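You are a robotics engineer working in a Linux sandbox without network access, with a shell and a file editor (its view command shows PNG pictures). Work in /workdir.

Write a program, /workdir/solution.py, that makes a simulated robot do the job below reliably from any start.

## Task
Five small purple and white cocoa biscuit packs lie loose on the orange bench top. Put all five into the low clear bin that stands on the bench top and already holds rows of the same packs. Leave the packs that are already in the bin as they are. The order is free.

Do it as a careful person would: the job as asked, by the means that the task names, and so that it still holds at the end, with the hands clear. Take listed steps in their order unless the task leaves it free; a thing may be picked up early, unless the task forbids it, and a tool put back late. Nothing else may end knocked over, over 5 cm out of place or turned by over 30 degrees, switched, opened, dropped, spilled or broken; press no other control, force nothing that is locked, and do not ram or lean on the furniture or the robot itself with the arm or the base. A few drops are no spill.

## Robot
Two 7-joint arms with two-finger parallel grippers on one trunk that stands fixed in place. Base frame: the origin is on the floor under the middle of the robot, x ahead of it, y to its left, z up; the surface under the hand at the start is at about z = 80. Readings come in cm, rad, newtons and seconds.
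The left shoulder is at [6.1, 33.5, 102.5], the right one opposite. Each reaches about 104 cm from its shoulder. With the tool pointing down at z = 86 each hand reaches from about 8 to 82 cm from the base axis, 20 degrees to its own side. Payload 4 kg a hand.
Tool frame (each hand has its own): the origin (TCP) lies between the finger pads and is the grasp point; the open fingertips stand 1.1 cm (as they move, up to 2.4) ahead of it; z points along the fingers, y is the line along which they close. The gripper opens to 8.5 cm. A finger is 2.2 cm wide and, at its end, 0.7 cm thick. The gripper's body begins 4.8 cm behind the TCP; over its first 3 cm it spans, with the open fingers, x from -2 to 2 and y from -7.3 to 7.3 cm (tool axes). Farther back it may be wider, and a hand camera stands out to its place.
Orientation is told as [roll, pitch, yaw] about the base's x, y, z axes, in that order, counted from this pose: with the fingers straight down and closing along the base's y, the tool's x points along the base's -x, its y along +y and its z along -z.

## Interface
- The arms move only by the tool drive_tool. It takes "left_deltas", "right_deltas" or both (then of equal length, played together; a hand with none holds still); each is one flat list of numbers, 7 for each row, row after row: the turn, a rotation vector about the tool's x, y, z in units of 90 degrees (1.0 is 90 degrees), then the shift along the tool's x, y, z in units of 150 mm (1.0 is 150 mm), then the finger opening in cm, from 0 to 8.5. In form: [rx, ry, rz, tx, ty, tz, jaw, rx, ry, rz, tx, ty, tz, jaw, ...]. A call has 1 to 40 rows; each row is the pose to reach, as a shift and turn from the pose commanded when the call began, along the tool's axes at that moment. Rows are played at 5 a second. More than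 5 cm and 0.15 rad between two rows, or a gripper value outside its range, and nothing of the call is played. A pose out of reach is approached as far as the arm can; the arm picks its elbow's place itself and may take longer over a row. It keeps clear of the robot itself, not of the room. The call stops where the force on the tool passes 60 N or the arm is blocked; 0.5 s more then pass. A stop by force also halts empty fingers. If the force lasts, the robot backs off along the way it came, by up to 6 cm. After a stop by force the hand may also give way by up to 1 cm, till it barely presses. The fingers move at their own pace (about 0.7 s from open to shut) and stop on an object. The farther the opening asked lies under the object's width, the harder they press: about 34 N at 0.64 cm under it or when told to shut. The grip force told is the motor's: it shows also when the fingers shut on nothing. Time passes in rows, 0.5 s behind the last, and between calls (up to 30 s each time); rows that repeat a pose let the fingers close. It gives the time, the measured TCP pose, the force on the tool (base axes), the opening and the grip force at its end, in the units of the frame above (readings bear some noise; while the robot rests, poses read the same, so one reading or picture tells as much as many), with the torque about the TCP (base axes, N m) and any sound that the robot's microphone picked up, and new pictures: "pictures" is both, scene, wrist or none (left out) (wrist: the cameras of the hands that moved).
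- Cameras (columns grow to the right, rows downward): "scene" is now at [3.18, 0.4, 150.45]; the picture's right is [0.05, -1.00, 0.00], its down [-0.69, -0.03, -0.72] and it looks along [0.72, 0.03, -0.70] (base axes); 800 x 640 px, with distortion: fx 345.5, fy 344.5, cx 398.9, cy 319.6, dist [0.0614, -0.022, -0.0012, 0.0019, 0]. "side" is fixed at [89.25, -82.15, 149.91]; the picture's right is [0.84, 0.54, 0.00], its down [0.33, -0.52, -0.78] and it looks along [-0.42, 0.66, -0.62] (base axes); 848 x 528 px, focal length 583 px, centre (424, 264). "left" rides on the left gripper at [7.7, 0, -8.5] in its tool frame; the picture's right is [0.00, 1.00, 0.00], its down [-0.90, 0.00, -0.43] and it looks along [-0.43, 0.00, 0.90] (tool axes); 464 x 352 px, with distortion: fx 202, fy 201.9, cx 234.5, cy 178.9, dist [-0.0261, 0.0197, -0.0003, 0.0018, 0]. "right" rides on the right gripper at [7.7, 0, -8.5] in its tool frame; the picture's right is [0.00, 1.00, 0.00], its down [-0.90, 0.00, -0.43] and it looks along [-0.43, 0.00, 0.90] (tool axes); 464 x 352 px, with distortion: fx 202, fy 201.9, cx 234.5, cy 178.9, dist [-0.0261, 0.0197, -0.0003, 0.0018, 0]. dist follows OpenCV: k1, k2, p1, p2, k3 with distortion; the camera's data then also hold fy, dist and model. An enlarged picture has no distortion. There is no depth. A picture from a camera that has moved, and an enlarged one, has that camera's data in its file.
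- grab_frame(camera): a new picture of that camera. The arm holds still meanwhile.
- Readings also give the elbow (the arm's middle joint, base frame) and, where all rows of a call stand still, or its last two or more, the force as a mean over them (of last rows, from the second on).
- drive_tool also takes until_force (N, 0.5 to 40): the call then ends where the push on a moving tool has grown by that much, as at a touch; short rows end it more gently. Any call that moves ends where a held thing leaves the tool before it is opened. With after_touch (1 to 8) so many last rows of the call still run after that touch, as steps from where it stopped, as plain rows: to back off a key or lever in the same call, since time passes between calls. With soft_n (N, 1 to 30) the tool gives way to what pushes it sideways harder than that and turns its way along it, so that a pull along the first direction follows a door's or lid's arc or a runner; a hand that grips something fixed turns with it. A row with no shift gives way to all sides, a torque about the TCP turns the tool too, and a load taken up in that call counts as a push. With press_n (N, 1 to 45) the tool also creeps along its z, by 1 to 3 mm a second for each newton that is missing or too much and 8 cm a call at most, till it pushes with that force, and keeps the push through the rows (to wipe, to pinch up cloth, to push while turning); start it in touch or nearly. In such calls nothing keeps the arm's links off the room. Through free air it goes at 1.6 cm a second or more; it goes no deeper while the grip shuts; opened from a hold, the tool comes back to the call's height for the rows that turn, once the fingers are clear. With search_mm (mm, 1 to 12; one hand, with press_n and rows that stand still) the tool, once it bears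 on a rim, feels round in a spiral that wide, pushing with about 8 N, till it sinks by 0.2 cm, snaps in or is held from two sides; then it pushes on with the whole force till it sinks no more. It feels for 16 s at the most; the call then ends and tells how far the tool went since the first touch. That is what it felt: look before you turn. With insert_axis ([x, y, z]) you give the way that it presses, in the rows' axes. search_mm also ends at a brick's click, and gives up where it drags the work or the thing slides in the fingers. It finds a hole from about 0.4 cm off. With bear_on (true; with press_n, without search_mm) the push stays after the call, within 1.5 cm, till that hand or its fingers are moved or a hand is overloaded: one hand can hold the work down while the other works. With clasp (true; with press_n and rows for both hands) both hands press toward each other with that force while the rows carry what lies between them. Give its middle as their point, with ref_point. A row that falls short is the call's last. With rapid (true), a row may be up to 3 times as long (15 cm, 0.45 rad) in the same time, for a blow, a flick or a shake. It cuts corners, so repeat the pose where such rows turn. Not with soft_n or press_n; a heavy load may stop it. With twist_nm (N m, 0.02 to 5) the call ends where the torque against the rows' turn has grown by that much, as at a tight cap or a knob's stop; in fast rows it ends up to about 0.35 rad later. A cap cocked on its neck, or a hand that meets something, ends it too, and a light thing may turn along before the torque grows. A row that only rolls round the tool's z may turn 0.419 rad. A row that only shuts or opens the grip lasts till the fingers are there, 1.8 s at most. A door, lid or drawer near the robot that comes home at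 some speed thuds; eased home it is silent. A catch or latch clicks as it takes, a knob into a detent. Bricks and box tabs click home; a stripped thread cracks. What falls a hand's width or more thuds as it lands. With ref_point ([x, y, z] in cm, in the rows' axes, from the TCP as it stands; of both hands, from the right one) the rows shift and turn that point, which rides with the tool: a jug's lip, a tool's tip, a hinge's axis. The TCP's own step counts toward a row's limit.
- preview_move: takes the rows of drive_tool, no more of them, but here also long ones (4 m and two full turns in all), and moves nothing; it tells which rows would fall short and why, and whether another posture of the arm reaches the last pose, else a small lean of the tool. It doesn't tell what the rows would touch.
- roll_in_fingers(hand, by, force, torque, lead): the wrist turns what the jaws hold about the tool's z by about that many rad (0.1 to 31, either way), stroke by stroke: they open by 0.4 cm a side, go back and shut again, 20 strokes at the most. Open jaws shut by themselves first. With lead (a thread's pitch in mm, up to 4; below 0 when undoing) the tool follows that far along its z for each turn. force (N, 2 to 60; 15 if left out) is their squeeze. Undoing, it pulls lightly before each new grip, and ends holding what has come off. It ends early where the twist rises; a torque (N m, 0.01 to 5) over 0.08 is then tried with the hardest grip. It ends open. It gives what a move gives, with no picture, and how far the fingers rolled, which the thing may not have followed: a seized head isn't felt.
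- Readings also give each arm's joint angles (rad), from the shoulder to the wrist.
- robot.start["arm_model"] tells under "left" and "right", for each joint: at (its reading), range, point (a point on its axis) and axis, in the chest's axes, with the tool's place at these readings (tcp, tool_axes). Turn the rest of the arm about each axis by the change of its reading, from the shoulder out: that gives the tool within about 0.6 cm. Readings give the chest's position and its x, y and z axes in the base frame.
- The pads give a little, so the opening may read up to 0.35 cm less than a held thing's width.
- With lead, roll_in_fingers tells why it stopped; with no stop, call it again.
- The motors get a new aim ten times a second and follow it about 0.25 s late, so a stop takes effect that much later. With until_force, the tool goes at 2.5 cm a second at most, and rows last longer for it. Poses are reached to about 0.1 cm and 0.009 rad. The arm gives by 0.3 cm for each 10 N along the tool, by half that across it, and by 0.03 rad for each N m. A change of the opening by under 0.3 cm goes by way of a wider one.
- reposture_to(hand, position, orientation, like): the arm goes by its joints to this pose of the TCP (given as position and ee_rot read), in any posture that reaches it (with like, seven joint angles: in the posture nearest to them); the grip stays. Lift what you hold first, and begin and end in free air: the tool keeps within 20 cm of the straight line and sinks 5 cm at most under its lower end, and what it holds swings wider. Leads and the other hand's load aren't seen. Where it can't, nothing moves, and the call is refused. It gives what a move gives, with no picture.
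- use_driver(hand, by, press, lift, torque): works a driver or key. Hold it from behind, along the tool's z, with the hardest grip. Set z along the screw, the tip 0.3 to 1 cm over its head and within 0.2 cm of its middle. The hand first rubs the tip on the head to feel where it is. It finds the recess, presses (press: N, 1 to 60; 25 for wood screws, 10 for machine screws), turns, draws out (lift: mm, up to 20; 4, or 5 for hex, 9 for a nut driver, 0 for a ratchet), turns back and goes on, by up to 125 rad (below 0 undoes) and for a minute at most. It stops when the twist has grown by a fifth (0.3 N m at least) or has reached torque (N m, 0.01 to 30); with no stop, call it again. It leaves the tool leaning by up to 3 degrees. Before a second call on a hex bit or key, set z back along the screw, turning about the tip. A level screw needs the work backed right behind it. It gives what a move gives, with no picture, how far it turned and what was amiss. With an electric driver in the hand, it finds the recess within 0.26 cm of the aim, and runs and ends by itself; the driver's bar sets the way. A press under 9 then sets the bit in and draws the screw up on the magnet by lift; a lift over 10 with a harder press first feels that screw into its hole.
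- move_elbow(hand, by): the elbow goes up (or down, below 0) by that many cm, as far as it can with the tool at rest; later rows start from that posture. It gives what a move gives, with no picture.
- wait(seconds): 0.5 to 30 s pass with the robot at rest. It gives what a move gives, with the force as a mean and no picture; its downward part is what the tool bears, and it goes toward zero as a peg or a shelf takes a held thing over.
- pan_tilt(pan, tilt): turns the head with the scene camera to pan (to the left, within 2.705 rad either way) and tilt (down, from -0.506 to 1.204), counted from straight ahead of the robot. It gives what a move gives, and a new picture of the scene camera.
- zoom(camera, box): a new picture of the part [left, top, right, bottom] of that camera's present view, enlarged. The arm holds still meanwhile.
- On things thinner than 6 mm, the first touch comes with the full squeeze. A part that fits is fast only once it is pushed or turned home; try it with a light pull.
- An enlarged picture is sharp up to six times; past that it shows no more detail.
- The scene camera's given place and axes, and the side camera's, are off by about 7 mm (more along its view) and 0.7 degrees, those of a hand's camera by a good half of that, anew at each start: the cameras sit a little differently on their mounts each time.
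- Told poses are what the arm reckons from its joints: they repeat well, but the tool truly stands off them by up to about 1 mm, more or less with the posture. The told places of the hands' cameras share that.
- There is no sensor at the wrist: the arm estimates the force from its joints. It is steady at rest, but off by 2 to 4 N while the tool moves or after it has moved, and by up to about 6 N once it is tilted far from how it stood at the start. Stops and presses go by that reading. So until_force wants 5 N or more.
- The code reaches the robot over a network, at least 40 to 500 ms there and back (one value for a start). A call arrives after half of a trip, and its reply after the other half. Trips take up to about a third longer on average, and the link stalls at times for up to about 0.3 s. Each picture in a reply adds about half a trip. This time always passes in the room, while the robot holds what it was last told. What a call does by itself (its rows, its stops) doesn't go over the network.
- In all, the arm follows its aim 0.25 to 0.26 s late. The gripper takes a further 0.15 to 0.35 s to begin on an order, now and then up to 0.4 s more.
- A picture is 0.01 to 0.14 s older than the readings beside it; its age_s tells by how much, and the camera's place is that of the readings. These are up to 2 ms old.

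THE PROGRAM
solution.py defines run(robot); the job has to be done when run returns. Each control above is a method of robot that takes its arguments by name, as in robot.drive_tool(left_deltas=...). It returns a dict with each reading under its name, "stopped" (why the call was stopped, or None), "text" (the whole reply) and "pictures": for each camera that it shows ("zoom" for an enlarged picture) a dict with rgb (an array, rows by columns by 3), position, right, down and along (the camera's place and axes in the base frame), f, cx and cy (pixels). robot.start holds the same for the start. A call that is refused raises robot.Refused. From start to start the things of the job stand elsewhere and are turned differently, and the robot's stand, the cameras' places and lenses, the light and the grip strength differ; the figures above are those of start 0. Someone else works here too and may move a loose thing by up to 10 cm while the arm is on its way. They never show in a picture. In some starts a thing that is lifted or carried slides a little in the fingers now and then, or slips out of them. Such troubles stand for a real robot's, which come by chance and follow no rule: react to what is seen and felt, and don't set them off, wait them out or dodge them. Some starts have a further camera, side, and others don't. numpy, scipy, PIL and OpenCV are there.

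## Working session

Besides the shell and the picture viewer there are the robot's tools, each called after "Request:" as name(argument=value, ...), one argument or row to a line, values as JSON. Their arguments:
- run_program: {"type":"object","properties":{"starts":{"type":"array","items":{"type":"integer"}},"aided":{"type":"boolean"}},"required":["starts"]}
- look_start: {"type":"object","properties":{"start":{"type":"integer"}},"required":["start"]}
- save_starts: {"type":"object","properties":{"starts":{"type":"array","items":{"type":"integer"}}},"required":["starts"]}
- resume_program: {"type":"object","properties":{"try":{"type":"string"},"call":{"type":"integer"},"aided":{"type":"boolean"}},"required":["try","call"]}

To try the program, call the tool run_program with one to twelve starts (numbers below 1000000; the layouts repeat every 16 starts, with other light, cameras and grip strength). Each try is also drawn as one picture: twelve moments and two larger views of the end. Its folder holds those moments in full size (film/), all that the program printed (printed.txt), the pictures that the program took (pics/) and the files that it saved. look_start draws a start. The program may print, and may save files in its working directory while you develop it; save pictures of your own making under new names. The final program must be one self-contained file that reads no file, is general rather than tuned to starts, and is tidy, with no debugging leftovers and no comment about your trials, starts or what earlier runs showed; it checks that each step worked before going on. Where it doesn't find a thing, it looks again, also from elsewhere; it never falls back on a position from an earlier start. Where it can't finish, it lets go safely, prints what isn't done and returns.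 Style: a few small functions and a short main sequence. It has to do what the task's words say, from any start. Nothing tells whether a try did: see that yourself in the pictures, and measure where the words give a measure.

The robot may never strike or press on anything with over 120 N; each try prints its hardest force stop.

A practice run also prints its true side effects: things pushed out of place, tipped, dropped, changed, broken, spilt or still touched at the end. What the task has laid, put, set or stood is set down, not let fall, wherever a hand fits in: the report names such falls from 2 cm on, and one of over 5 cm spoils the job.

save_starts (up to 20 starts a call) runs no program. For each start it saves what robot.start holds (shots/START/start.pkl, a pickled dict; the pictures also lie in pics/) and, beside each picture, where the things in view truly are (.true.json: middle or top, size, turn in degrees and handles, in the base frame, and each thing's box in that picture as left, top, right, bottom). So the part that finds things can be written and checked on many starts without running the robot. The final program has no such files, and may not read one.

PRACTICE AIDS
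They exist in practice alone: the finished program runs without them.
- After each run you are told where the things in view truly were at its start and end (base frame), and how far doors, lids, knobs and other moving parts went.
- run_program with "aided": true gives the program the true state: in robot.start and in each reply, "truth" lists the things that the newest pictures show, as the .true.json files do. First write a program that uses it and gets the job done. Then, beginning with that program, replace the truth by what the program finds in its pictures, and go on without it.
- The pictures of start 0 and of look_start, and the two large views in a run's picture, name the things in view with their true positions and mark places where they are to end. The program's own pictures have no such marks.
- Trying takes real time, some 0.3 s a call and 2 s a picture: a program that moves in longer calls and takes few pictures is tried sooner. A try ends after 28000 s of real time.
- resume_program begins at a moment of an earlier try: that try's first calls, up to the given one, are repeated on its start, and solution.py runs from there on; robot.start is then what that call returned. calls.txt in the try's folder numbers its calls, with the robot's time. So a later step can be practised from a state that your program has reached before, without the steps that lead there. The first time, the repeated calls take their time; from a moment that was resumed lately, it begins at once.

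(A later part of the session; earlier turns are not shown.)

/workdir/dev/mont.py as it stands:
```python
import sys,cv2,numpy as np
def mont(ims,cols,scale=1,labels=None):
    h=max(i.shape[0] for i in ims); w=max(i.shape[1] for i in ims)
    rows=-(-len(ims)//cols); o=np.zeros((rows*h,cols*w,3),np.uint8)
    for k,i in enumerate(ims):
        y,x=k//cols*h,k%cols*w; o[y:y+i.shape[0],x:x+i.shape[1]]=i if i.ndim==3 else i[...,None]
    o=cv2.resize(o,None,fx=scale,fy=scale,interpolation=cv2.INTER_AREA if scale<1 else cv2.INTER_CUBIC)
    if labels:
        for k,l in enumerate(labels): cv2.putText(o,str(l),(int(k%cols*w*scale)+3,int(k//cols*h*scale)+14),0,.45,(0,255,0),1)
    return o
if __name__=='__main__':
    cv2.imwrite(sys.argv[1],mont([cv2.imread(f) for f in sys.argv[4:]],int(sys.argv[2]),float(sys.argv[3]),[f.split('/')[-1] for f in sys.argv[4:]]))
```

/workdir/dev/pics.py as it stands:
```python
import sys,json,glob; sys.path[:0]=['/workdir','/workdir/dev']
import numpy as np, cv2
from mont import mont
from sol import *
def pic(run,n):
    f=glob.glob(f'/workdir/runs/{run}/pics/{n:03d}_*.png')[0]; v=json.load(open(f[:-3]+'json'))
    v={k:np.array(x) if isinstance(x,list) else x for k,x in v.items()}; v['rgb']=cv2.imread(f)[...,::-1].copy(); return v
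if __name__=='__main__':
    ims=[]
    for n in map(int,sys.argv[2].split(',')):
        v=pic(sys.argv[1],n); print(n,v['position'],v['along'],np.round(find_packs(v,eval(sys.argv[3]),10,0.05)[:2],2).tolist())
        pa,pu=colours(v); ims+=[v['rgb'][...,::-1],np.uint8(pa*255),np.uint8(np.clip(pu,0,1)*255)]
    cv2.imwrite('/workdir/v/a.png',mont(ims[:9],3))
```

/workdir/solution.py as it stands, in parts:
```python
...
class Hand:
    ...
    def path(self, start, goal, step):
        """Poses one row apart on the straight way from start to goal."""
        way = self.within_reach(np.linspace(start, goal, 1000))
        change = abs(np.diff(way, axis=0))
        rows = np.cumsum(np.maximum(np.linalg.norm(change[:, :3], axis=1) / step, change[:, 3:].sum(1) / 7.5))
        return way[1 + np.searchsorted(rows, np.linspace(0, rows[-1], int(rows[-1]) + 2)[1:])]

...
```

View /workdir/v/ends020.png

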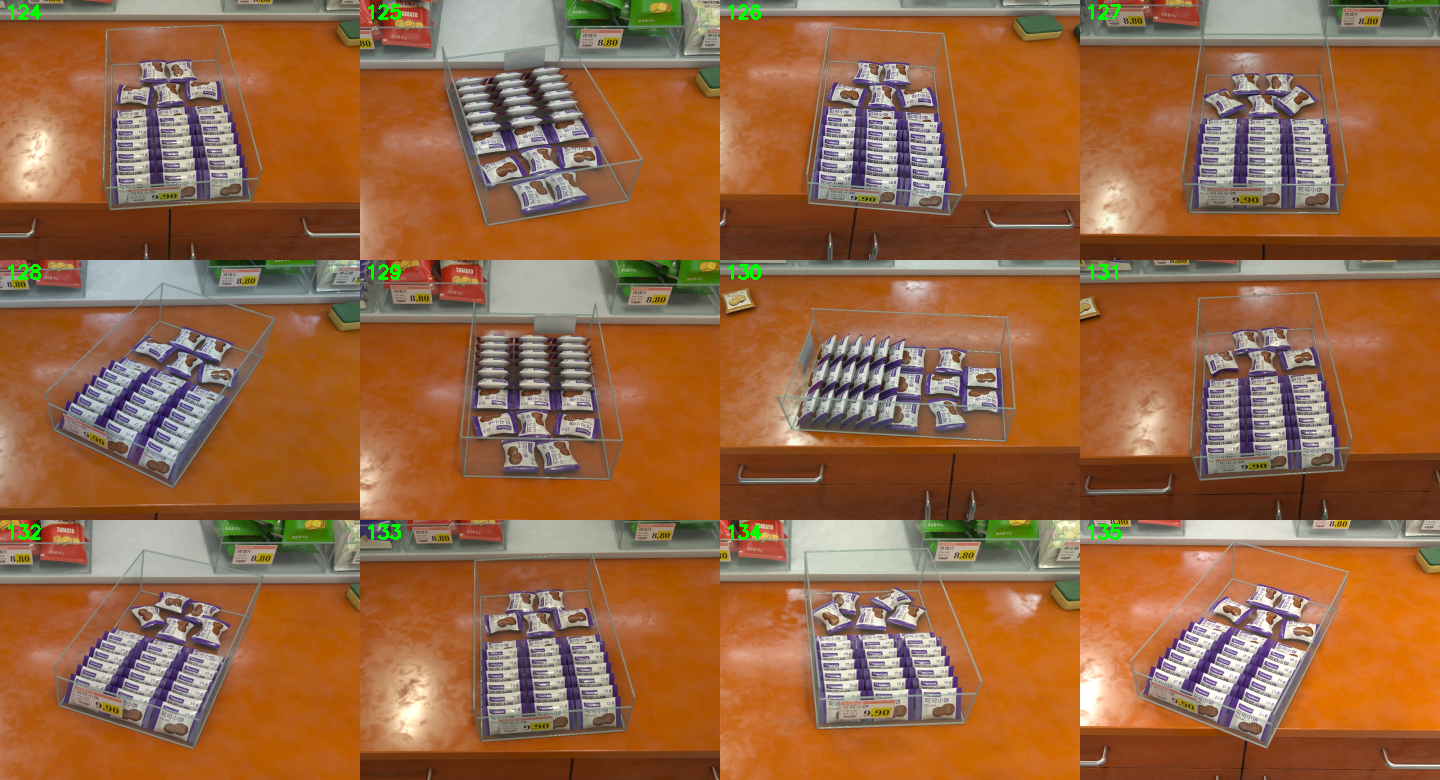

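View /workdir/runs/020_start132/film.png

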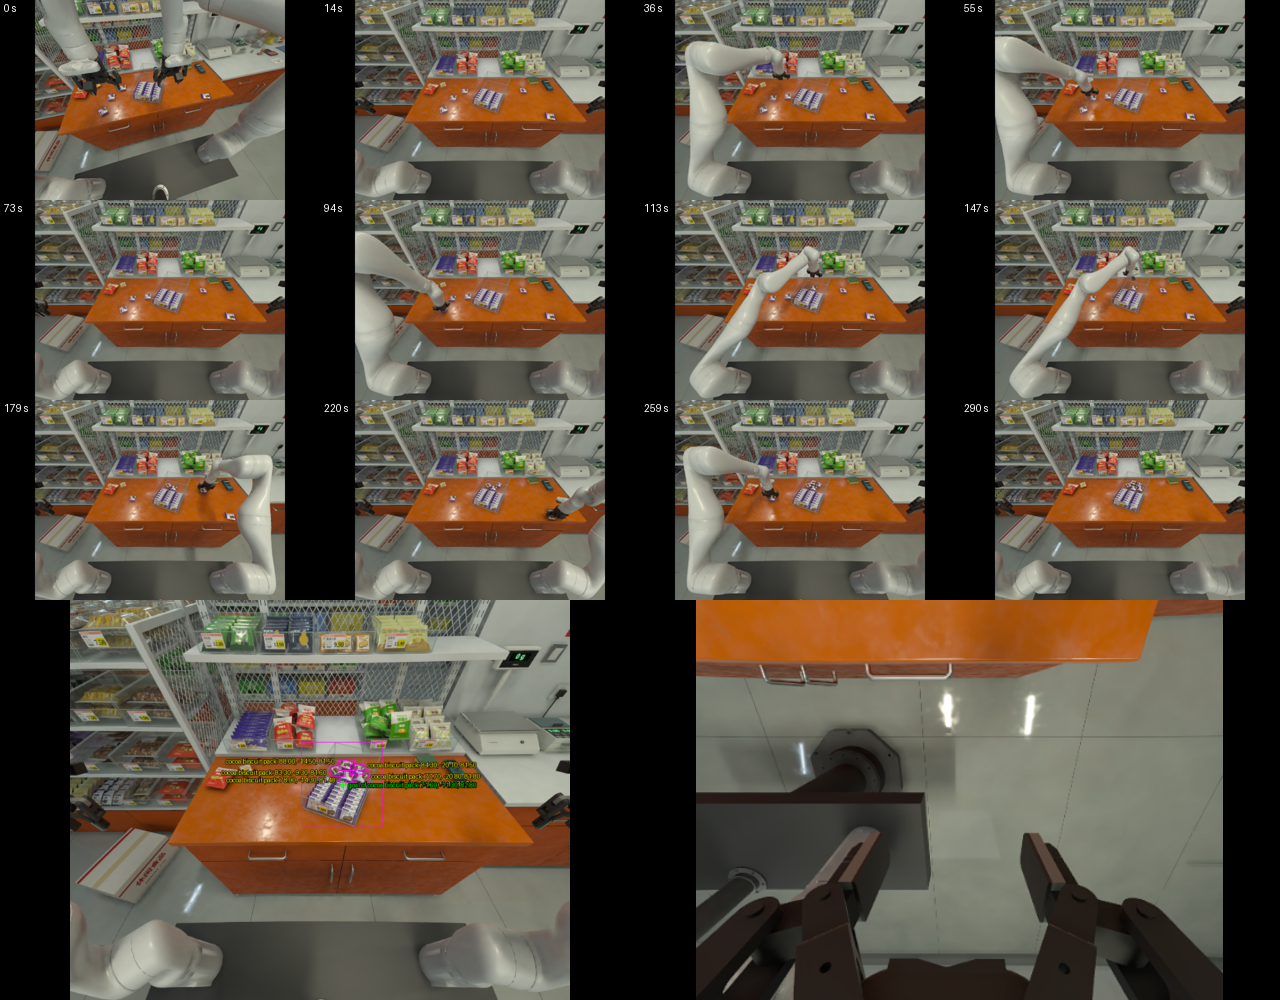

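Request:
run_program(
  starts=[136,137,138,139,140,141,142,143,144,145,146,147],
)

```text
start 136: the program ran to its end; ended at 219 s after 104 calls; force stops 0; side effects: none; picture: runs/021_start136/film.png
truly, at the start (base frame, cm): cocoa biscuit pack middle [60.6, -22.0, 81.0], turned 24.0 degrees; biscuit bin middle [59.4, 2.9, 85.7], turned -92.0 degrees; cocoa biscuit pack middle [70.0, 25.0, 81.0], turned -90.0 degrees; cocoa biscuit pack middle [61.0, 35.0, 81.0], turned -90.0 degrees; cocoa biscuit pack middle [56.7, 45.5, 81.0], turned -63.0 degrees; cocoa biscuit pack middle [79.5, -26.2, 81.0], turned 93.0 degrees; cocoa biscuit pack middle [42.4, -4.3, 82.7], turned 178.0 degrees; cocoa biscuit pack middle [43.0, 11.2, 82.7], turned 178.0 degrees; cocoa biscuit pack middle [45.1, -4.4, 82.7], turned 178.0 degrees; cocoa biscuit pack middle [45.6, 11.1, 82.7], turned 178.0 degrees; cocoa biscuit pack middle [47.8, -4.5, 82.7], turned 178.0 degrees; cocoa biscuit pack middle [48.3, 11.0, 82.7], turned 178.0 degrees; cocoa biscuit pack middle [42.7, 3.5, 82.7], turned 178.0 degrees; cocoa biscuit pack middle [50.4, -4.5, 82.7], turned 178.0 degrees; cocoa biscuit pack middle [45.4, 3.4, 82.7], turned 178.0 degrees; cocoa biscuit pack middle [51.0, 11.0, 82.7], turned 178.0 degrees
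truly, at the end (base frame, cm): cocoa biscuit pack middle [66.9, 2.5, 81.6]; biscuit bin middle [59.4, 2.9, 85.7], turned -92.0 degrees; cocoa biscuit pack middle [74.7, 5.6, 81.5]; cocoa biscuit pack middle [67.8, -4.5, 81.6]; cocoa biscuit pack middle [68.4, 9.6, 81.5]; cocoa biscuit pack middle [74.4, -0.6, 81.4]
truly, parts that move: right bench drawer slides from 0 (shut) to 380 (open) mm: 0 at the start, 0 to 0 on the way, 0 at the end; scan key slides from 0 (shut) to 2 (open) mm: -0 at the start, -0 to -0 on the way, -0 at the end; left bench drawer slides from 0 (shut) to 380 (open) mm: 0 at the start, 0 to 0 on the way, 0 at the end
All packs lie in the bin.

start 137: the program ran to its end; ended at 224 s after 114 calls; force stops 0; side effects: none; picture: runs/021_start137/film.png
truly, at the start (base frame, cm): cocoa biscuit pack middle [58.4, -47.0, 81.0], turned 56.0 degrees; biscuit bin middle [70.7, -9.6, 85.7], turned 101.0 degrees; cocoa biscuit pack middle [80.0, 20.0, 81.0], turned -90.0 degrees; cocoa biscuit pack middle [71.0, 30.0, 81.0], turned -90.0 degrees; cocoa biscuit pack middle [52.4, 23.7, 81.0], turned 42.0 degrees; cocoa biscuit pack middle [84.8, -44.9, 81.0], turned 104.0 degrees; cocoa biscuit pack middle [68.7, -2.1, 81.4], turned 10.0 degrees; cocoa biscuit pack middle [72.2, -1.4, 82.3], turned 10.0 degrees
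truly, at the end (base frame, cm): cocoa biscuit pack middle [56.4, -15.0, 81.6]; biscuit bin middle [70.7, -9.6, 85.7], turned 101.0 degrees; cocoa biscuit pack middle [55.1, -9.3, 81.4]; cocoa biscuit pack middle [63.2, -11.0, 81.6]; cocoa biscuit pack middle [63.8, -18.3, 81.5]; cocoa biscuit pack middle [61.3, -4.7, 81.5]
truly, parts that move: left bench drawer slides from 0 (shut) to 380 (open) mm: 0 at the start, 0 to 0 on the way, 0 at the end; right bench drawer slides from 0 (shut) to 380 (open) mm: 0 at the start, 0 to 0 on the way, 0 at the end; scan key slides from 0 (shut) to 2 (open) mm: -0 at the start, -0 to -0 on the way, -0 at the end
Looking again: the pack has moved
All packs lie in the bin.

start 138: the program ran to its end; ended at 205 s after 103 calls; force stops 0; side effects: none; picture: runs/021_start138/film.png
truly, at the start (base frame, cm): cocoa biscuit pack middle [65.3, -26.1, 81.0], turned -99.0 degrees; biscuit bin middle [68.2, -6.0, 85.7], turned -84.0 degrees; cocoa biscuit pack middle [70.0, 20.0, 81.0], turned -90.0 degrees; cocoa biscuit pack middle [61.0, 30.0, 81.0], turned -90.0 degrees; cocoa biscuit pack middle [74.0, 33.3, 81.0], turned -104.0 degrees; cocoa biscuit pack middle [68.6, -36.3, 81.0], turned -87.0 degrees; cocoa biscuit pack middle [52.3, -15.4, 82.7], turned -175.0 degrees; cocoa biscuit pack middle [51.6, -7.6, 82.7], turned -174.0 degrees; cocoa biscuit pack middle [50.8, 0.1, 82.7], turned -174.0 degrees; cocoa biscuit pack middle [55.0, -15.2, 82.7], turned -175.0 degrees; cocoa biscuit pack middle [53.5, 0.3, 82.7], turned -174.0 degrees; cocoa biscuit pack middle [54.2, -7.4, 82.7], turned -174.0 degrees; cocoa biscuit pack middle [56.1, 0.6, 82.7], turned -174.0 degrees; cocoa biscuit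 pack middle [57.6, -14.8, 82.7], turned -175.0 degrees; cocoa biscuit pack middle [56.9, -7.2, 82.7], turned -174.0 degrees; cocoa biscuit pack middle [58.8, 0.9, 82.7], turned -174.0 degrees
truly, at the end (base frame, cm): cocoa biscuit pack middle [78.0, -12.1, 81.5]; biscuit bin middle [68.2, -6.0, 85.7], turned -84.0 degrees; cocoa biscuit pack middle [83.0, -0.8, 81.5]; cocoa biscuit pack middle [76.2, -5.1, 81.5]; cocoa biscuit pack middle [83.6, -7.4, 81.5]; cocoa biscuit pack middle [76.8, 2.2, 81.5]
truly, parts that move: left bench drawer slides from 0 (shut) to 380 (open) mm: 0 at the start, 0 to 0 on the way, 0 at the end; scan key slides from 0 (shut) to 2 (open) mm: -0 at the start, -0 to -0 on the way, -0 at the end; right bench drawer slides from 0 (shut) to 380 (open) mm: 0 at the start, 0 to 0 on the way, 0 at the end
All packs lie in the bin.

start 139: the program ran to its end; ended at 227 s after 114 calls; force stops 0; side effects: none; picture: runs/021_start139/film.png
truly, at the start (base frame, cm): cocoa biscuit pack middle [58.8, -31.7, 81.0], turned 20.0 degrees; biscuit bin middle [61.1, -9.7, 85.7], turned -78.0 degrees; cocoa biscuit pack middle [70.0, 20.0, 81.0], turned -90.0 degrees; cocoa biscuit pack middle [61.0, 30.0, 81.0], turned -90.0 degrees; cocoa biscuit pack middle [57.1, 14.9, 81.0], turned 157.0 degrees; cocoa biscuit pack middle [85.3, -41.8, 81.0], turned -89.0 degrees; cocoa biscuit pack middle [46.4, -20.9, 82.7], turned -168.0 degrees; cocoa biscuit pack middle [49.1, -20.4, 82.7], turned -168.0 degrees; cocoa biscuit pack middle [44.8, -13.3, 82.7], turned -167.0 degrees; cocoa biscuit pack middle [43.1, -5.8, 82.7], turned -167.0 degrees; cocoa biscuit pack middle [51.7, -19.7, 82.7], turned -168.0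 degrees; cocoa biscuit pack middle [45.7, -5.2, 82.7], turned -167.0 degrees; cocoa biscuit pack middle [47.4, -12.8, 82.7], turned -167.0 degrees; cocoa biscuit pack middle [48.3, -4.6, 82.7], turned -167.0 degrees; cocoa biscuit pack middle [50.0, -12.2, 82.7], turned -167.0 degrees; cocoa biscuit pack middle [54.3, -19.1, 82.7], turned -168.0 degrees
truly, at the end (base frame, cm): cocoa biscuit pack middle [68.0, -1.0, 81.6]; biscuit bin middle [61.1, -9.7, 85.7], turned -78.0 degrees; cocoa biscuit pack middle [75.4, -3.6, 81.5]; cocoa biscuit pack middle [68.7, -8.2, 81.5]; cocoa biscuit pack middle [76.6, -9.8, 81.5]; cocoa biscuit pack middle [71.0, -15.0, 81.5]
truly, parts that move: left bench drawer slides from 0 (shut) to 380 (open) mm: 0 at the start, 0 to 0 on the way, 0 at the end; right bench drawer slides from 0 (shut) to 380 (open) mm: 0 at the start, 0 to 0 on the way, 0 at the end; scan key slides from 0 (shut) to 2 (open) mm: -0 at the start, -0 to -0 on the way, -0 at the end
Looking again: the pack has moved
All packs lie in the bin.

start 140: the program ran to its end; ended at 254 s after 125 calls; force stops 0; side effects: none; picture: runs/021_start140/film.png
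truly, at the start (base frame, cm): cocoa biscuit pack middle [42.8, -28.7, 81.0], turned -157.0 degrees; biscuit bin middle [55.7, -1.4, 85.7], turned -86.0 degrees; cocoa biscuit pack middle [70.0, 25.0, 81.0], turned -90.0 degrees; cocoa biscuit pack middle [61.0, 35.0, 81.0], turned -90.0 degrees; cocoa biscuit pack middle [49.1, 27.9, 81.0], turned 65.0 degrees; cocoa biscuit pack middle [84.5, -28.7, 81.0], turned 138.0 degrees; cocoa biscuit pack middle [39.6, -10.4, 82.7], turned -176.0 degrees; cocoa biscuit pack middle [42.3, -10.2, 82.7], turned -176.0 degrees; cocoa biscuit pack middle [39.0, -2.6, 82.7], turned -176.0 degrees; cocoa biscuit pack middle [44.9, -10.0, 82.7], turned -176.0 degrees; cocoa biscuit pack middle [41.7, -2.5, 82.7], turned -176.0 degrees; cocoa biscuit pack middle [44.4, -2.3, 82.7], turned -176.0 degrees; cocoa biscuit pack middle [47.6, -9.8, 82.7], turned -176.0 degrees; cocoa biscuit pack middle [47.0, -2.0, 82.7], turned -176.0 degrees; cocoa biscuit pack middle [50.4, -9.6, 82.6], turned -176.0 degrees; cocoa biscuit pack middle [38.5, 5.1, 82.7], turned -175.0 degrees
truly, at the end (base frame, cm): cocoa biscuit pack middle [63.4, 6.8, 81.5]; biscuit bin middle [55.7, -1.4, 85.7], turned -86.0 degrees; cocoa biscuit pack middle [70.5, 3.2, 81.5]; cocoa biscuit pack middle [63.2, -0.3, 81.6]; cocoa biscuit pack middle [71.0, -3.0, 81.5]; cocoa biscuit pack middle [65.0, -7.6, 81.6]
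truly, parts that move: left bench drawer slides from 0 (shut) to 380 (open) mm: 0 at the start, 0 to 0 on the way, 0 at the end; right bench drawer slides from 0 (shut) to 380 (open) mm: 0 at the start, 0 to 0 on the way, 0 at the end; scan key slides from 0 (shut) to 2 (open) mm: -0 at the start, -0 to -0 on the way, -0 at the end
Looking again: the right hand did not arrive (stopped in row 1 (right hand): the held thing left the tool; the commanded pose is now the measured one)
All packs lie in the bin.

start 141: the program ran to its end; ended at 211 s after 114 calls; force stops 0; side effects: none; picture: runs/021_start141/film.png
truly, at the start (base frame, cm): cocoa biscuit pack middle [47.3, -29.2, 81.0], turned -141.0 degrees; biscuit bin middle [73.4, -6.3, 85.7], turned 103.0 degrees; cocoa biscuit pack middle [75.0, 25.0, 81.0], turned -90.0 degrees; cocoa biscuit pack middle [66.0, 35.0, 81.0], turned -90.0 degrees; cocoa biscuit pack middle [53.8, 38.0, 81.0], turned -9.0 degrees; cocoa biscuit pack middle [74.4, -35.9, 81.0], turned -112.0 degrees
truly, at the end (base frame, cm): cocoa biscuit pack middle [63.5, -1.3, 81.6]; biscuit bin middle [73.4, -6.3, 85.7], turned 103.0 degrees; cocoa biscuit pack middle [57.8, -6.6, 81.4]; cocoa biscuit pack middle [66.0, -8.2, 81.5]; cocoa biscuit pack middle [66.9, -15.3, 81.5]; cocoa biscuit pack middle [59.7, -11.9, 81.6]
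truly, parts that move: left bench drawer slides from 0 (shut) to 380 (open) mm: 0 at the start, 0 to 0 on the way, 0 at the end; scan key slides from 0 (shut) to 2 (open) mm: -0 at the start, -0 to -0 on the way, -0 at the end; right bench drawer slides from 0 (shut) to 380 (open) mm: 0 at the start, 0 to 0 on the way, 0 at the end
Looking again: the pack has moved
All packs lie in the bin.

start 142: the program ran to its end; ended at 256 s after 114 calls; force stops 0; side effects: none; picture: runs/021_start142/film.png
truly, at the start (base frame, cm): cocoa biscuit pack middle [44.9, -45.9, 81.0], turned 105.0 degrees; biscuit bin middle [53.2, -10.8, 85.7], turned -95.0 degrees; cocoa biscuit pack middle [70.0, 20.0, 81.0], turned -90.0 degrees; cocoa biscuit pack middle [61.0, 30.0, 81.0], turned -90.0 degrees; cocoa biscuit pack middle [47.4, 41.7, 81.0], turned -114.0 degrees; cocoa biscuit pack middle [62.6, -31.4, 81.0], turned 162.0 degrees; cocoa biscuit pack middle [41.1, -17.5, 82.7], turned 174.0 degrees; cocoa biscuit pack middle [43.8, -17.7, 82.7], turned 174.0 degrees; cocoa biscuit pack middle [38.5, -17.3, 82.7], turned 174.0 degrees; cocoa biscuit pack middle [46.6, -18.0, 82.6], turned 174.0 degrees; cocoa biscuit pack middle [35.8, -17.0, 82.7], turned 174.0 degrees; cocoa biscuit pack middle [49.5, -18.2, 82.3], turned 174.0 degrees; cocoa biscuit pack middle [41.9, -9.8, 82.7], turned 175.0 degrees; cocoa biscuit pack middle [44.5, -10.0, 82.7], turned 175.0 degrees; cocoa biscuit pack middle [39.2, -9.5, 82.7], turned 175.0 degrees; cocoa biscuit pack middle [47.3, -10.3, 82.6], turned 175.0 degrees
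truly, at the end (base frame, cm): cocoa biscuit pack middle [62.0, -4.3, 81.6]; biscuit bin middle [53.2, -10.8, 85.7], turned -95.0 degrees; cocoa biscuit pack middle [68.5, -9.5, 81.4]; cocoa biscuit pack middle [60.7, -11.5, 81.6]; cocoa biscuit pack middle [68.1, -15.3, 81.4]; cocoa biscuit pack middle [61.4, -18.7, 81.6]
truly, parts that move: left bench drawer slides from 0 (shut) to 380 (open) mm: 0 at the start, 0 to 0 on the way, 0 at the end; right bench drawer slides from 0 (shut) to 380 (open) mm: 0 at the start, 0 to 0 on the way, 0 at the end; scan key slides from 0 (shut) to 2 (open) mm: -0 at the start, -0 to -0 on the way, -0 at the end
Looking again: the pack has moved
All packs lie in the bin.

start 143: the program ran to its end; ended at 237 s after 103 calls; force stops 0; side effects: none; picture: runs/021_start143/film.png
truly, at the start (base frame, cm): cocoa biscuit pack middle [62.9, -22.1, 81.0], turned -96.0 degrees; biscuit bin middle [71.0, -1.0, 85.7], turned -90.0 degrees; cocoa biscuit pack middle [80.0, 25.0, 81.0], turned -90.0 degrees; cocoa biscuit pack middle [71.0, 35.0, 81.0], turned -90.0 degrees; cocoa biscuit pack middle [57.3, 27.1, 81.0], turned 53.0 degrees; cocoa biscuit pack middle [81.6, -46.2, 81.0], turned -174.0 degrees; cocoa biscuit pack middle [54.3, -8.8, 82.7], turned 180.0 degrees; cocoa biscuit pack middle [56.9, -8.8, 82.7], turned 180.0 degrees; cocoa biscuit pack middle [59.6, -8.8, 82.7], turned 180.0 degrees; cocoa biscuit pack middle [54.3, -1.0, 82.7], turned -180.0 degrees; cocoa biscuit pack middle [57.0, -1.0, 82.7], turned -180.0 degrees; cocoa biscuit pack middle [62.3, -8.8, 82.7], turned 180.0 degrees; cocoa biscuit pack middle [59.6, -1.1, 82.7], turned -180.0 degrees; cocoa biscuit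 pack middle [54.3, 6.7, 82.7], turned -180.0 degrees; cocoa biscuit pack middle [65.1, -8.8, 82.6], turned 180.0 degrees; cocoa biscuit pack middle [62.3, -1.0, 82.7], turned -180.0 degrees
truly, at the end (base frame, cm): cocoa biscuit pack middle [79.8, 6.3, 81.5]; biscuit bin middle [71.0, -1.0, 85.7], turned -90.0 degrees; cocoa biscuit pack middle [85.7, 2.2, 81.4]; cocoa biscuit pack middle [78.8, -1.1, 81.5]; cocoa biscuit pack middle [85.6, -4.5, 81.5]; cocoa biscuit pack middle [79.8, -7.8, 81.5]
truly, parts that move: left bench drawer slides from 0 (shut) to 380 (open) mm: 0 at the start, 0 to 0 on the way, 0 at the end; scan key slides from 0 (shut) to 2 (open) mm: -0 at the start, -0 to -0 on the way, -0 at the end; right bench drawer slides from 0 (shut) to 380 (open) mm: 0 at the start, 0 to 0 on the way, 0 at the end
All packs lie in the bin.

start 144: the program ran to its end; ended at 195 s after 103 calls; force stops 0; side effects: none; picture: runs/021_start144/film.png
truly, at the start (base frame, cm): cocoa biscuit pack middle [70.1, -37.9, 81.0], turned -66.0 degrees; biscuit bin middle [63.1, -8.8, 85.7], turned -123.0 degrees; cocoa biscuit pack middle [70.0, 20.0, 81.0], turned -90.0 degrees; cocoa biscuit pack middle [61.0, 30.0, 81.0], turned -90.0 degrees; cocoa biscuit pack middle [45.3, 37.5, 81.0], turned -49.0 degrees; cocoa biscuit pack middle [54.3, -44.1, 81.0], turned 43.0 degrees; cocoa biscuit pack middle [53.3, 6.8, 82.7], turned 147.0 degrees; cocoa biscuit pack middle [49.1, 0.3, 82.7], turned 147.0 degrees; cocoa biscuit pack middle [55.5, 5.3, 82.7], turned 147.0 degrees; cocoa biscuit pack middle [51.3, -1.2, 82.7], turned 147.0 degrees; cocoa biscuit pack middle [44.8, -6.2, 82.7], turned 147.0 degrees; cocoa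 biscuit pack middle [47.1, -7.7, 82.7], turned 147.0 degrees; cocoa biscuit pack middle [49.3, -9.1, 82.7], turned 147.0 degrees; cocoa biscuit pack middle [57.7, 3.9, 82.7], turned 147.0 degrees; cocoa biscuit pack middle [53.5, -2.7, 82.7], turned 147.0 degrees; cocoa biscuit pack middle [51.6, -10.6, 82.7], turned 147.0 degrees
truly, at the end (base frame, cm): cocoa biscuit pack middle [74.2, -7.4, 81.6]; biscuit bin middle [63.1, -8.8, 85.7], turned -123.0 degrees; cocoa biscuit pack middle [77.1, -14.8, 81.5]; cocoa biscuit pack middle [69.6, -13.6, 81.5]; cocoa biscuit pack middle [73.9, -20.2, 81.5]; cocoa biscuit pack middle [66.2, -19.7, 81.5]
truly, parts that move: left bench drawer slides from 0 (shut) to 380 (open) mm: 0 at the start, 0 to 0 on the way, 0 at the end; scan key slides from 0 (shut) to 2 (open) mm: -0 at the start, -0 to -0 on the way, -0 at the end; right bench drawer slides from 0 (shut) to 380 (open) mm: 0 at the start, 0 to 0 on the way, 0 at the end
All packs lie in the bin.

start 145: the program ran to its end; ended at 198 s after 103 calls; force stops 0; side effects: none; picture: runs/021_start145/film.png
truly, at the start (base frame, cm): cocoa biscuit pack middle [70.1, -42.0, 81.0], turned -94.0 degrees; biscuit bin middle [70.1, -6.5, 85.7], turned 89.0 degrees; cocoa biscuit pack middle [75.0, 15.0, 81.0], turned -90.0 degrees; cocoa biscuit pack middle [66.0, 25.0, 81.0], turned -90.0 degrees; cocoa biscuit pack middle [50.0, 30.0, 81.0], turned 115.0 degrees; cocoa biscuit pack middle [77.6, -54.1, 81.0], turned -99.0 degrees
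truly, at the end (base frame, cm): cocoa biscuit pack middle [61.8, -13.5, 81.6]; biscuit bin middle [70.1, -6.5, 85.7], turned 89.0 degrees; cocoa biscuit pack middle [54.9, -2.8, 81.4]; cocoa biscuit pack middle [62.4, -6.1, 81.6]; cocoa biscuit pack middle [55.1, -9.6, 81.5]; cocoa biscuit pack middle [61.5, 0.9, 81.5]
truly, parts that move: left bench drawer slides from 0 (shut) to 380 (open) mm: 0 at the start, 0 to 0 on the way, 0 at the end; scan key slides from 0 (shut) to 2 (open) mm: -0 at the start, -0 to -0 on the way, -0 at the end; right bench drawer slides from 0 (shut) to 380 (open) mm: 0 at the start, 0 to 0 on the way, 0 at the end
All packs lie in the bin.

start 146: the program ran to its end; ended at 228 s after 103 calls; force stops 0; side effects: none; picture: runs/021_start146/film.png
truly, at the start (base frame, cm): cocoa biscuit pack middle [77.7, -24.0, 81.0], turned -18.0 degrees; biscuit bin middle [56.4, 3.7, 85.7], turned 176.0 degrees; cocoa biscuit pack middle [75.0, 20.0, 81.0], turned -90.0 degrees; cocoa biscuit pack middle [66.0, 30.0, 81.0], turned -90.0 degrees; cocoa biscuit pack middle [69.5, 40.6, 81.0], turned 97.0 degrees; cocoa biscuit pack middle [77.2, -41.4, 81.0], turned -89.0 degrees; cocoa biscuit pack middle [49.9, 20.9, 82.7], turned 86.0 degrees; cocoa biscuit pack middle [49.6, 18.3, 82.7], turned 86.0 degrees; cocoa biscuit pack middle [49.5, 15.6, 82.7], turned 86.0 degrees; cocoa biscuit pack middle [49.3, 12.9, 82.7], turned 86.0 degrees; cocoa biscuit pack middle [49.0, 10.2, 82.6], turned 86.0 degrees; cocoa biscuit pack middle [48.9, 7.3, 82.3], turned 86.0 degrees; cocoa biscuit pack middle [57.4, 17.7, 82.7], turned 86.0 degrees; cocoa biscuit pack middle [57.7, 20.3, 82.7], turned 86.0 degrees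; cocoa biscuit pack middle [57.2, 15.0, 82.7], turned 86.0 degrees; cocoa biscuit pack middle [57.1, 12.4, 82.7], turned 86.0 degrees
truly, at the end (base frame, cm): cocoa biscuit pack middle [52.7, -11.3, 81.6]; biscuit bin middle [56.4, 3.7, 85.7], turned 176.0 degrees; cocoa biscuit pack middle [58.4, -11.7, 81.4]; cocoa biscuit pack middle [48.8, -4.4, 81.5]; cocoa biscuit pack middle [56.0, -4.2, 81.6]; cocoa biscuit pack middle [62.9, -5.5, 81.5]
truly, parts that move: left bench drawer slides from 0 (shut) to 380 (open) mm: 0 at the start, 0 to 0 on the way, 0 at the end; scan key slides from 0 (shut) to 2 (open) mm: -0 at the start, -0 to -0 on the way, -0 at the end; right bench drawer slides from 0 (shut) to 380 (open) mm: 0 at the start, 0 to 0 on the way, 0 at the end
All packs lie in the bin.

start 147: the program ran to its end; ended at 211 s after 104 calls; force stops 0; side effects: none; picture: runs/021_start147/film.png
truly, at the start (base frame, cm): cocoa biscuit pack middle [73.8, -48.0, 81.0], turned -179.0 degrees; biscuit bin middle [57.0, 1.4, 85.7], turned -87.0 degrees; cocoa biscuit pack middle [75.0, 20.0, 81.0], turned -90.0 degrees; cocoa biscuit pack middle [66.0, 30.0, 81.0], turned -90.0 degrees; cocoa biscuit pack middle [52.1, 21.2, 81.0], turned -53.0 degrees; cocoa biscuit pack middle [67.2, -29.6, 81.0], turned -46.0 degrees; cocoa biscuit pack middle [42.5, 8.3, 82.7], turned -176.0 degrees; cocoa biscuit pack middle [39.9, 8.1, 82.7], turned -176.0 degrees; cocoa biscuit pack middle [45.2, 8.4, 82.7], turned -176.0 degrees; cocoa biscuit pack middle [47.8, 8.7, 82.7], turned -176.0 degrees; cocoa biscuit pack middle [50.6, 8.8, 82.6], turned -176.0 degrees; cocoa biscuit pack middle [53.5, 8.9, 82.3], turned -176.0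 degrees; cocoa biscuit pack middle [43.0, 0.5, 82.7], turned -176.0 degrees; cocoa biscuit pack middle [40.3, 0.4, 82.7], turned -176.0 degrees; cocoa biscuit pack middle [45.6, 0.7, 82.7], turned -176.0 degrees; cocoa biscuit pack middle [48.3, 0.9, 82.7], turned -176.0 degrees
truly, at the end (base frame, cm): cocoa biscuit pack middle [71.1, 5.7, 81.5]; biscuit bin middle [57.0, 1.4, 85.7], turned -87.0 degrees; cocoa biscuit pack middle [64.7, 9.5, 81.4]; cocoa biscuit pack middle [63.8, 2.0, 81.7]; cocoa biscuit pack middle [66.1, -5.4, 81.6]; cocoa biscuit pack middle [72.4, -0.4, 81.4]
truly, parts that move: right bench drawer slides from 0 (shut) to 380 (open) mm: 0 at the start, 0 to 0 on the way, 0 at the end; scan key slides from 0 (shut) to 2 (open) mm: -0 at the start, -0 to -0 on the way, -0 at the end; left bench drawer slides from 0 (shut) to 380 (open) mm: 0 at the start, 0 to 0 on the way, 0 at the end
All packs lie in the bin.
```

```bash
cd /workdir && md5sum solution.py dev/final_v3.py runs/020_start124/solution.py runs/021_start147/solution.py && python3 - <<'E'
import sys,glob,json; sys.path[:0]=['/workdir','/workdir/dev']
import numpy as np, cv2
from mont import mont
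from pics import pic
ims=[]
for s in range(136,148):
    ns=sorted(int(f.split('/')[-1][:3]) for f in glob.glob(f'runs/021_start{s}/pics/*_zoom.png'))
    im=cv2.resize(pic(f'021_start{s}',ns[-1])['rgb'][...,::-1],(360,260),interpolation=cv2.INTER_AREA); cv2.putText(im,str(s),(5,18),0,.6,(0,255,0),2); ims.append(im)
cv2.imwrite('v/ends021.png',mont(ims,4))
E
grep -H "Looking again\|slipped\|Not done" runs/02[01]_*/printed.txt | cut -c1-150; grep -n "#" solution.py
```

```text
8b6c66de8847aca3772230f9ba8b027b  solution.py
8b6c66de8847aca3772230f9ba8b027b  dev/final_v3.py
8b6c66de8847aca3772230f9ba8b027b  runs/020_start124/solution.py
8b6c66de8847aca3772230f9ba8b027b  runs/021_start147/solution.py
runs/020_start126/printed.txt:Looking again: the pack has moved
runs/020_start132/printed.txt:Looking again: the pack has moved
runs/020_start132/printed.txt:Looking again: the left hand did not arrive (stopped in row 4 (left hand): the held thing left the tool; the commanded p
runs/020_start133/printed.txt:Looking again: the pack has moved
runs/020_start134/printed.txt:Looking again: the pack has moved
runs/021_start137/printed.txt:Looking again: the pack has moved
runs/021_start139/printed.txt:Looking again: the pack has moved
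runs/021_start140/printed.txt:Looking again: the right hand did not arrive (stopped in row 1 (right hand): the held thing left the tool; the commanded
runs/021_start141/printed.txt:Looking again: the pack has moved
runs/021_start142/printed.txt:Looking again: the pack has moved
17:PACK = np.array([3.8, 2.9, 1.05])       # half sizes
18:BIN = np.array([19.35, 12.0])           # half sizes, to the middle of the walls
20:STOCK_ALONG = [-8.0, -5.0, -2.0, 1.0, 3.5]      # side profile of the packs already in the bin
27:ACROSS, END_TO_END = (7.4, 2.2), (8.2, 3.2)     # opening and grip; the packs are soft bags
31:CLEAR, FAINT, TRACE = 0.28, 0.16, 0.07          # least likeness of a pack: the surer its place, the less
46:# ---------------------------------------------------------------- geometry
132:# ---------------------------------------------------------------- seeing
312:# ---------------------------------------------------------------- planning
397:# ---------------------------------------------------------------- moving
406:        self.failed = []        # poses that did not work out
524:# ---------------------------------------------------------------- the job
533:        self.stowed = []        # (along, across, turn, height) in the bin
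534:        self.tried = []         # (hand, pack)
```

View /workdir/v/ends021.png

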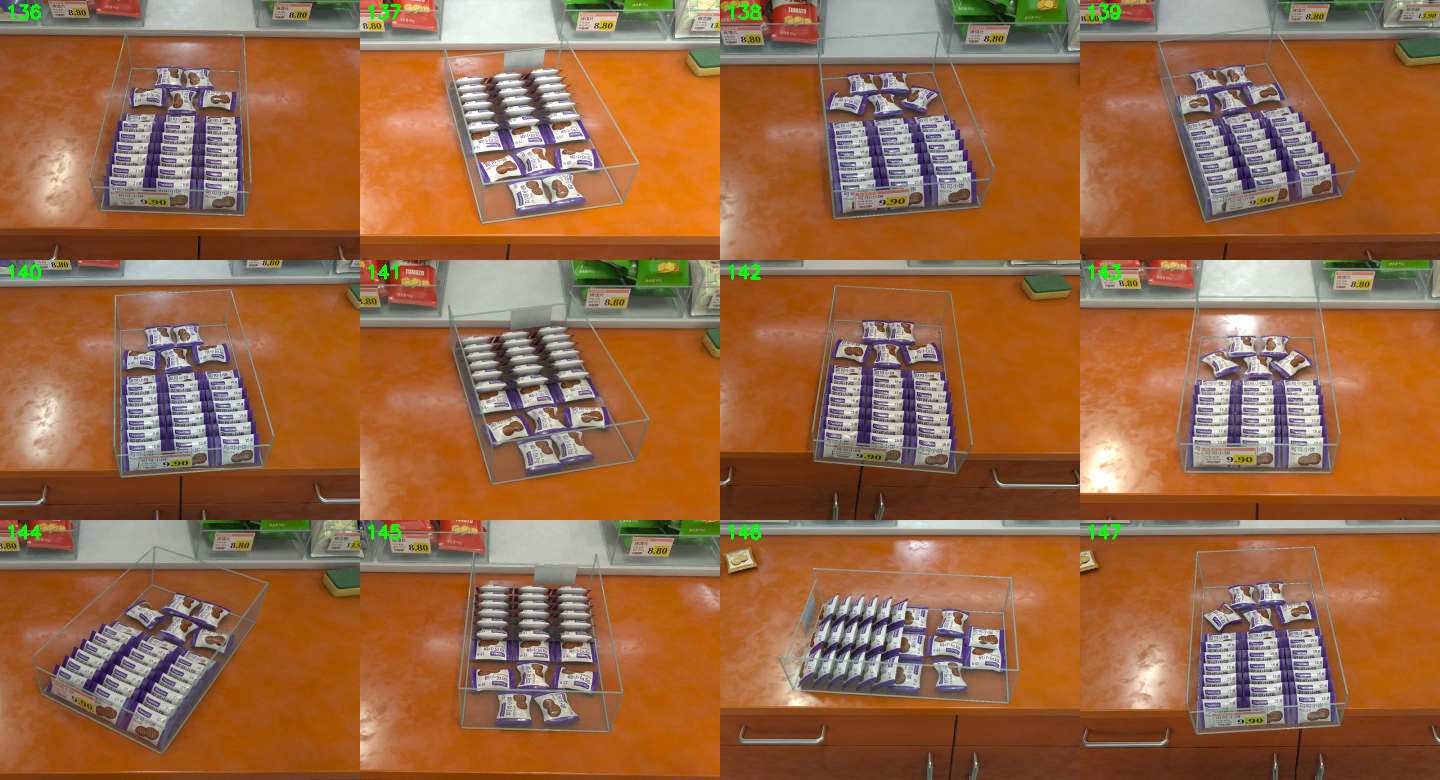

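View /workdir/runs/021_start140/film.png

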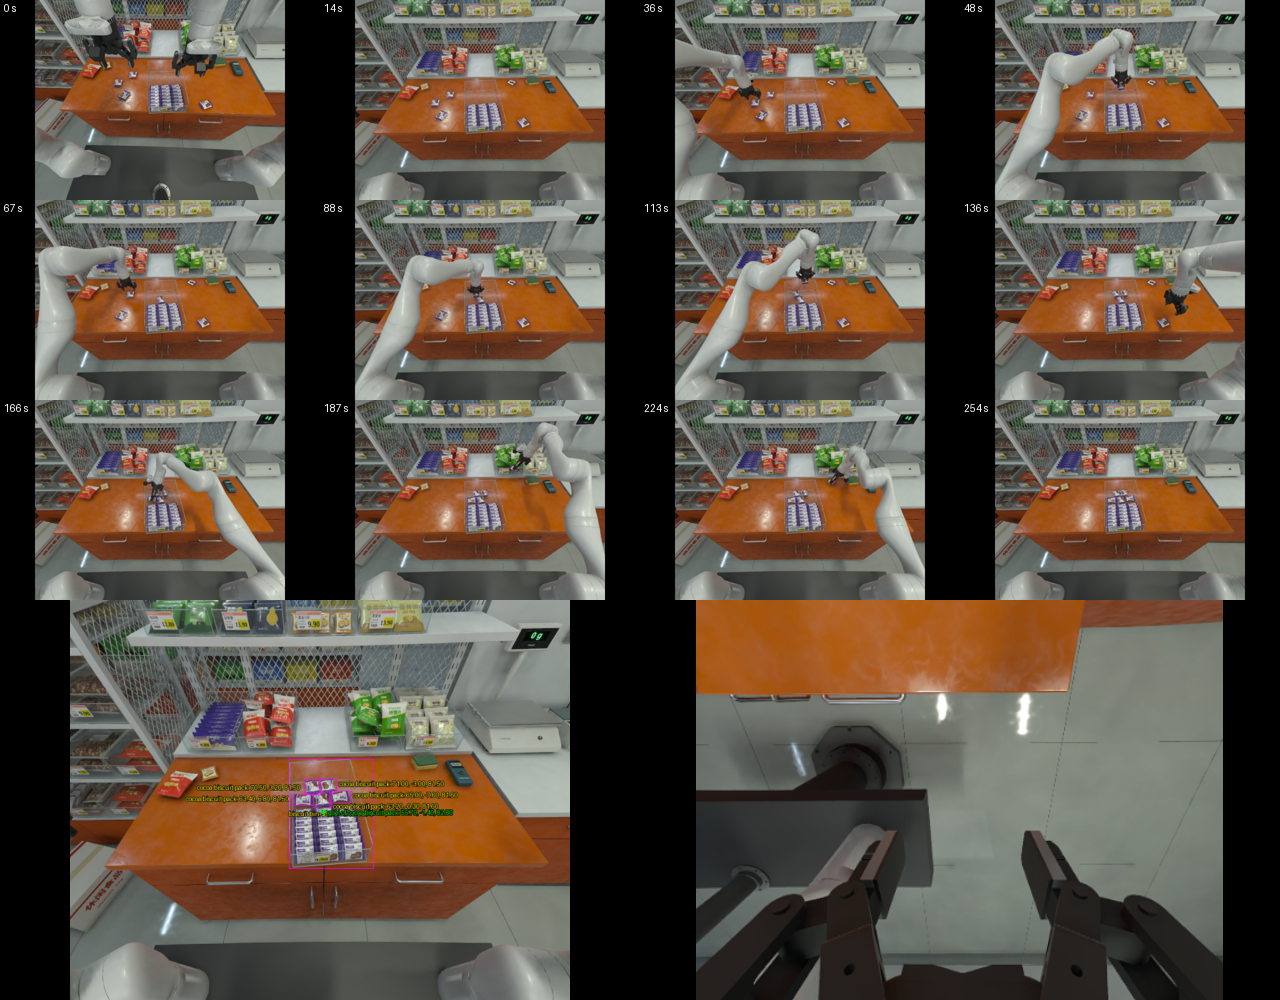

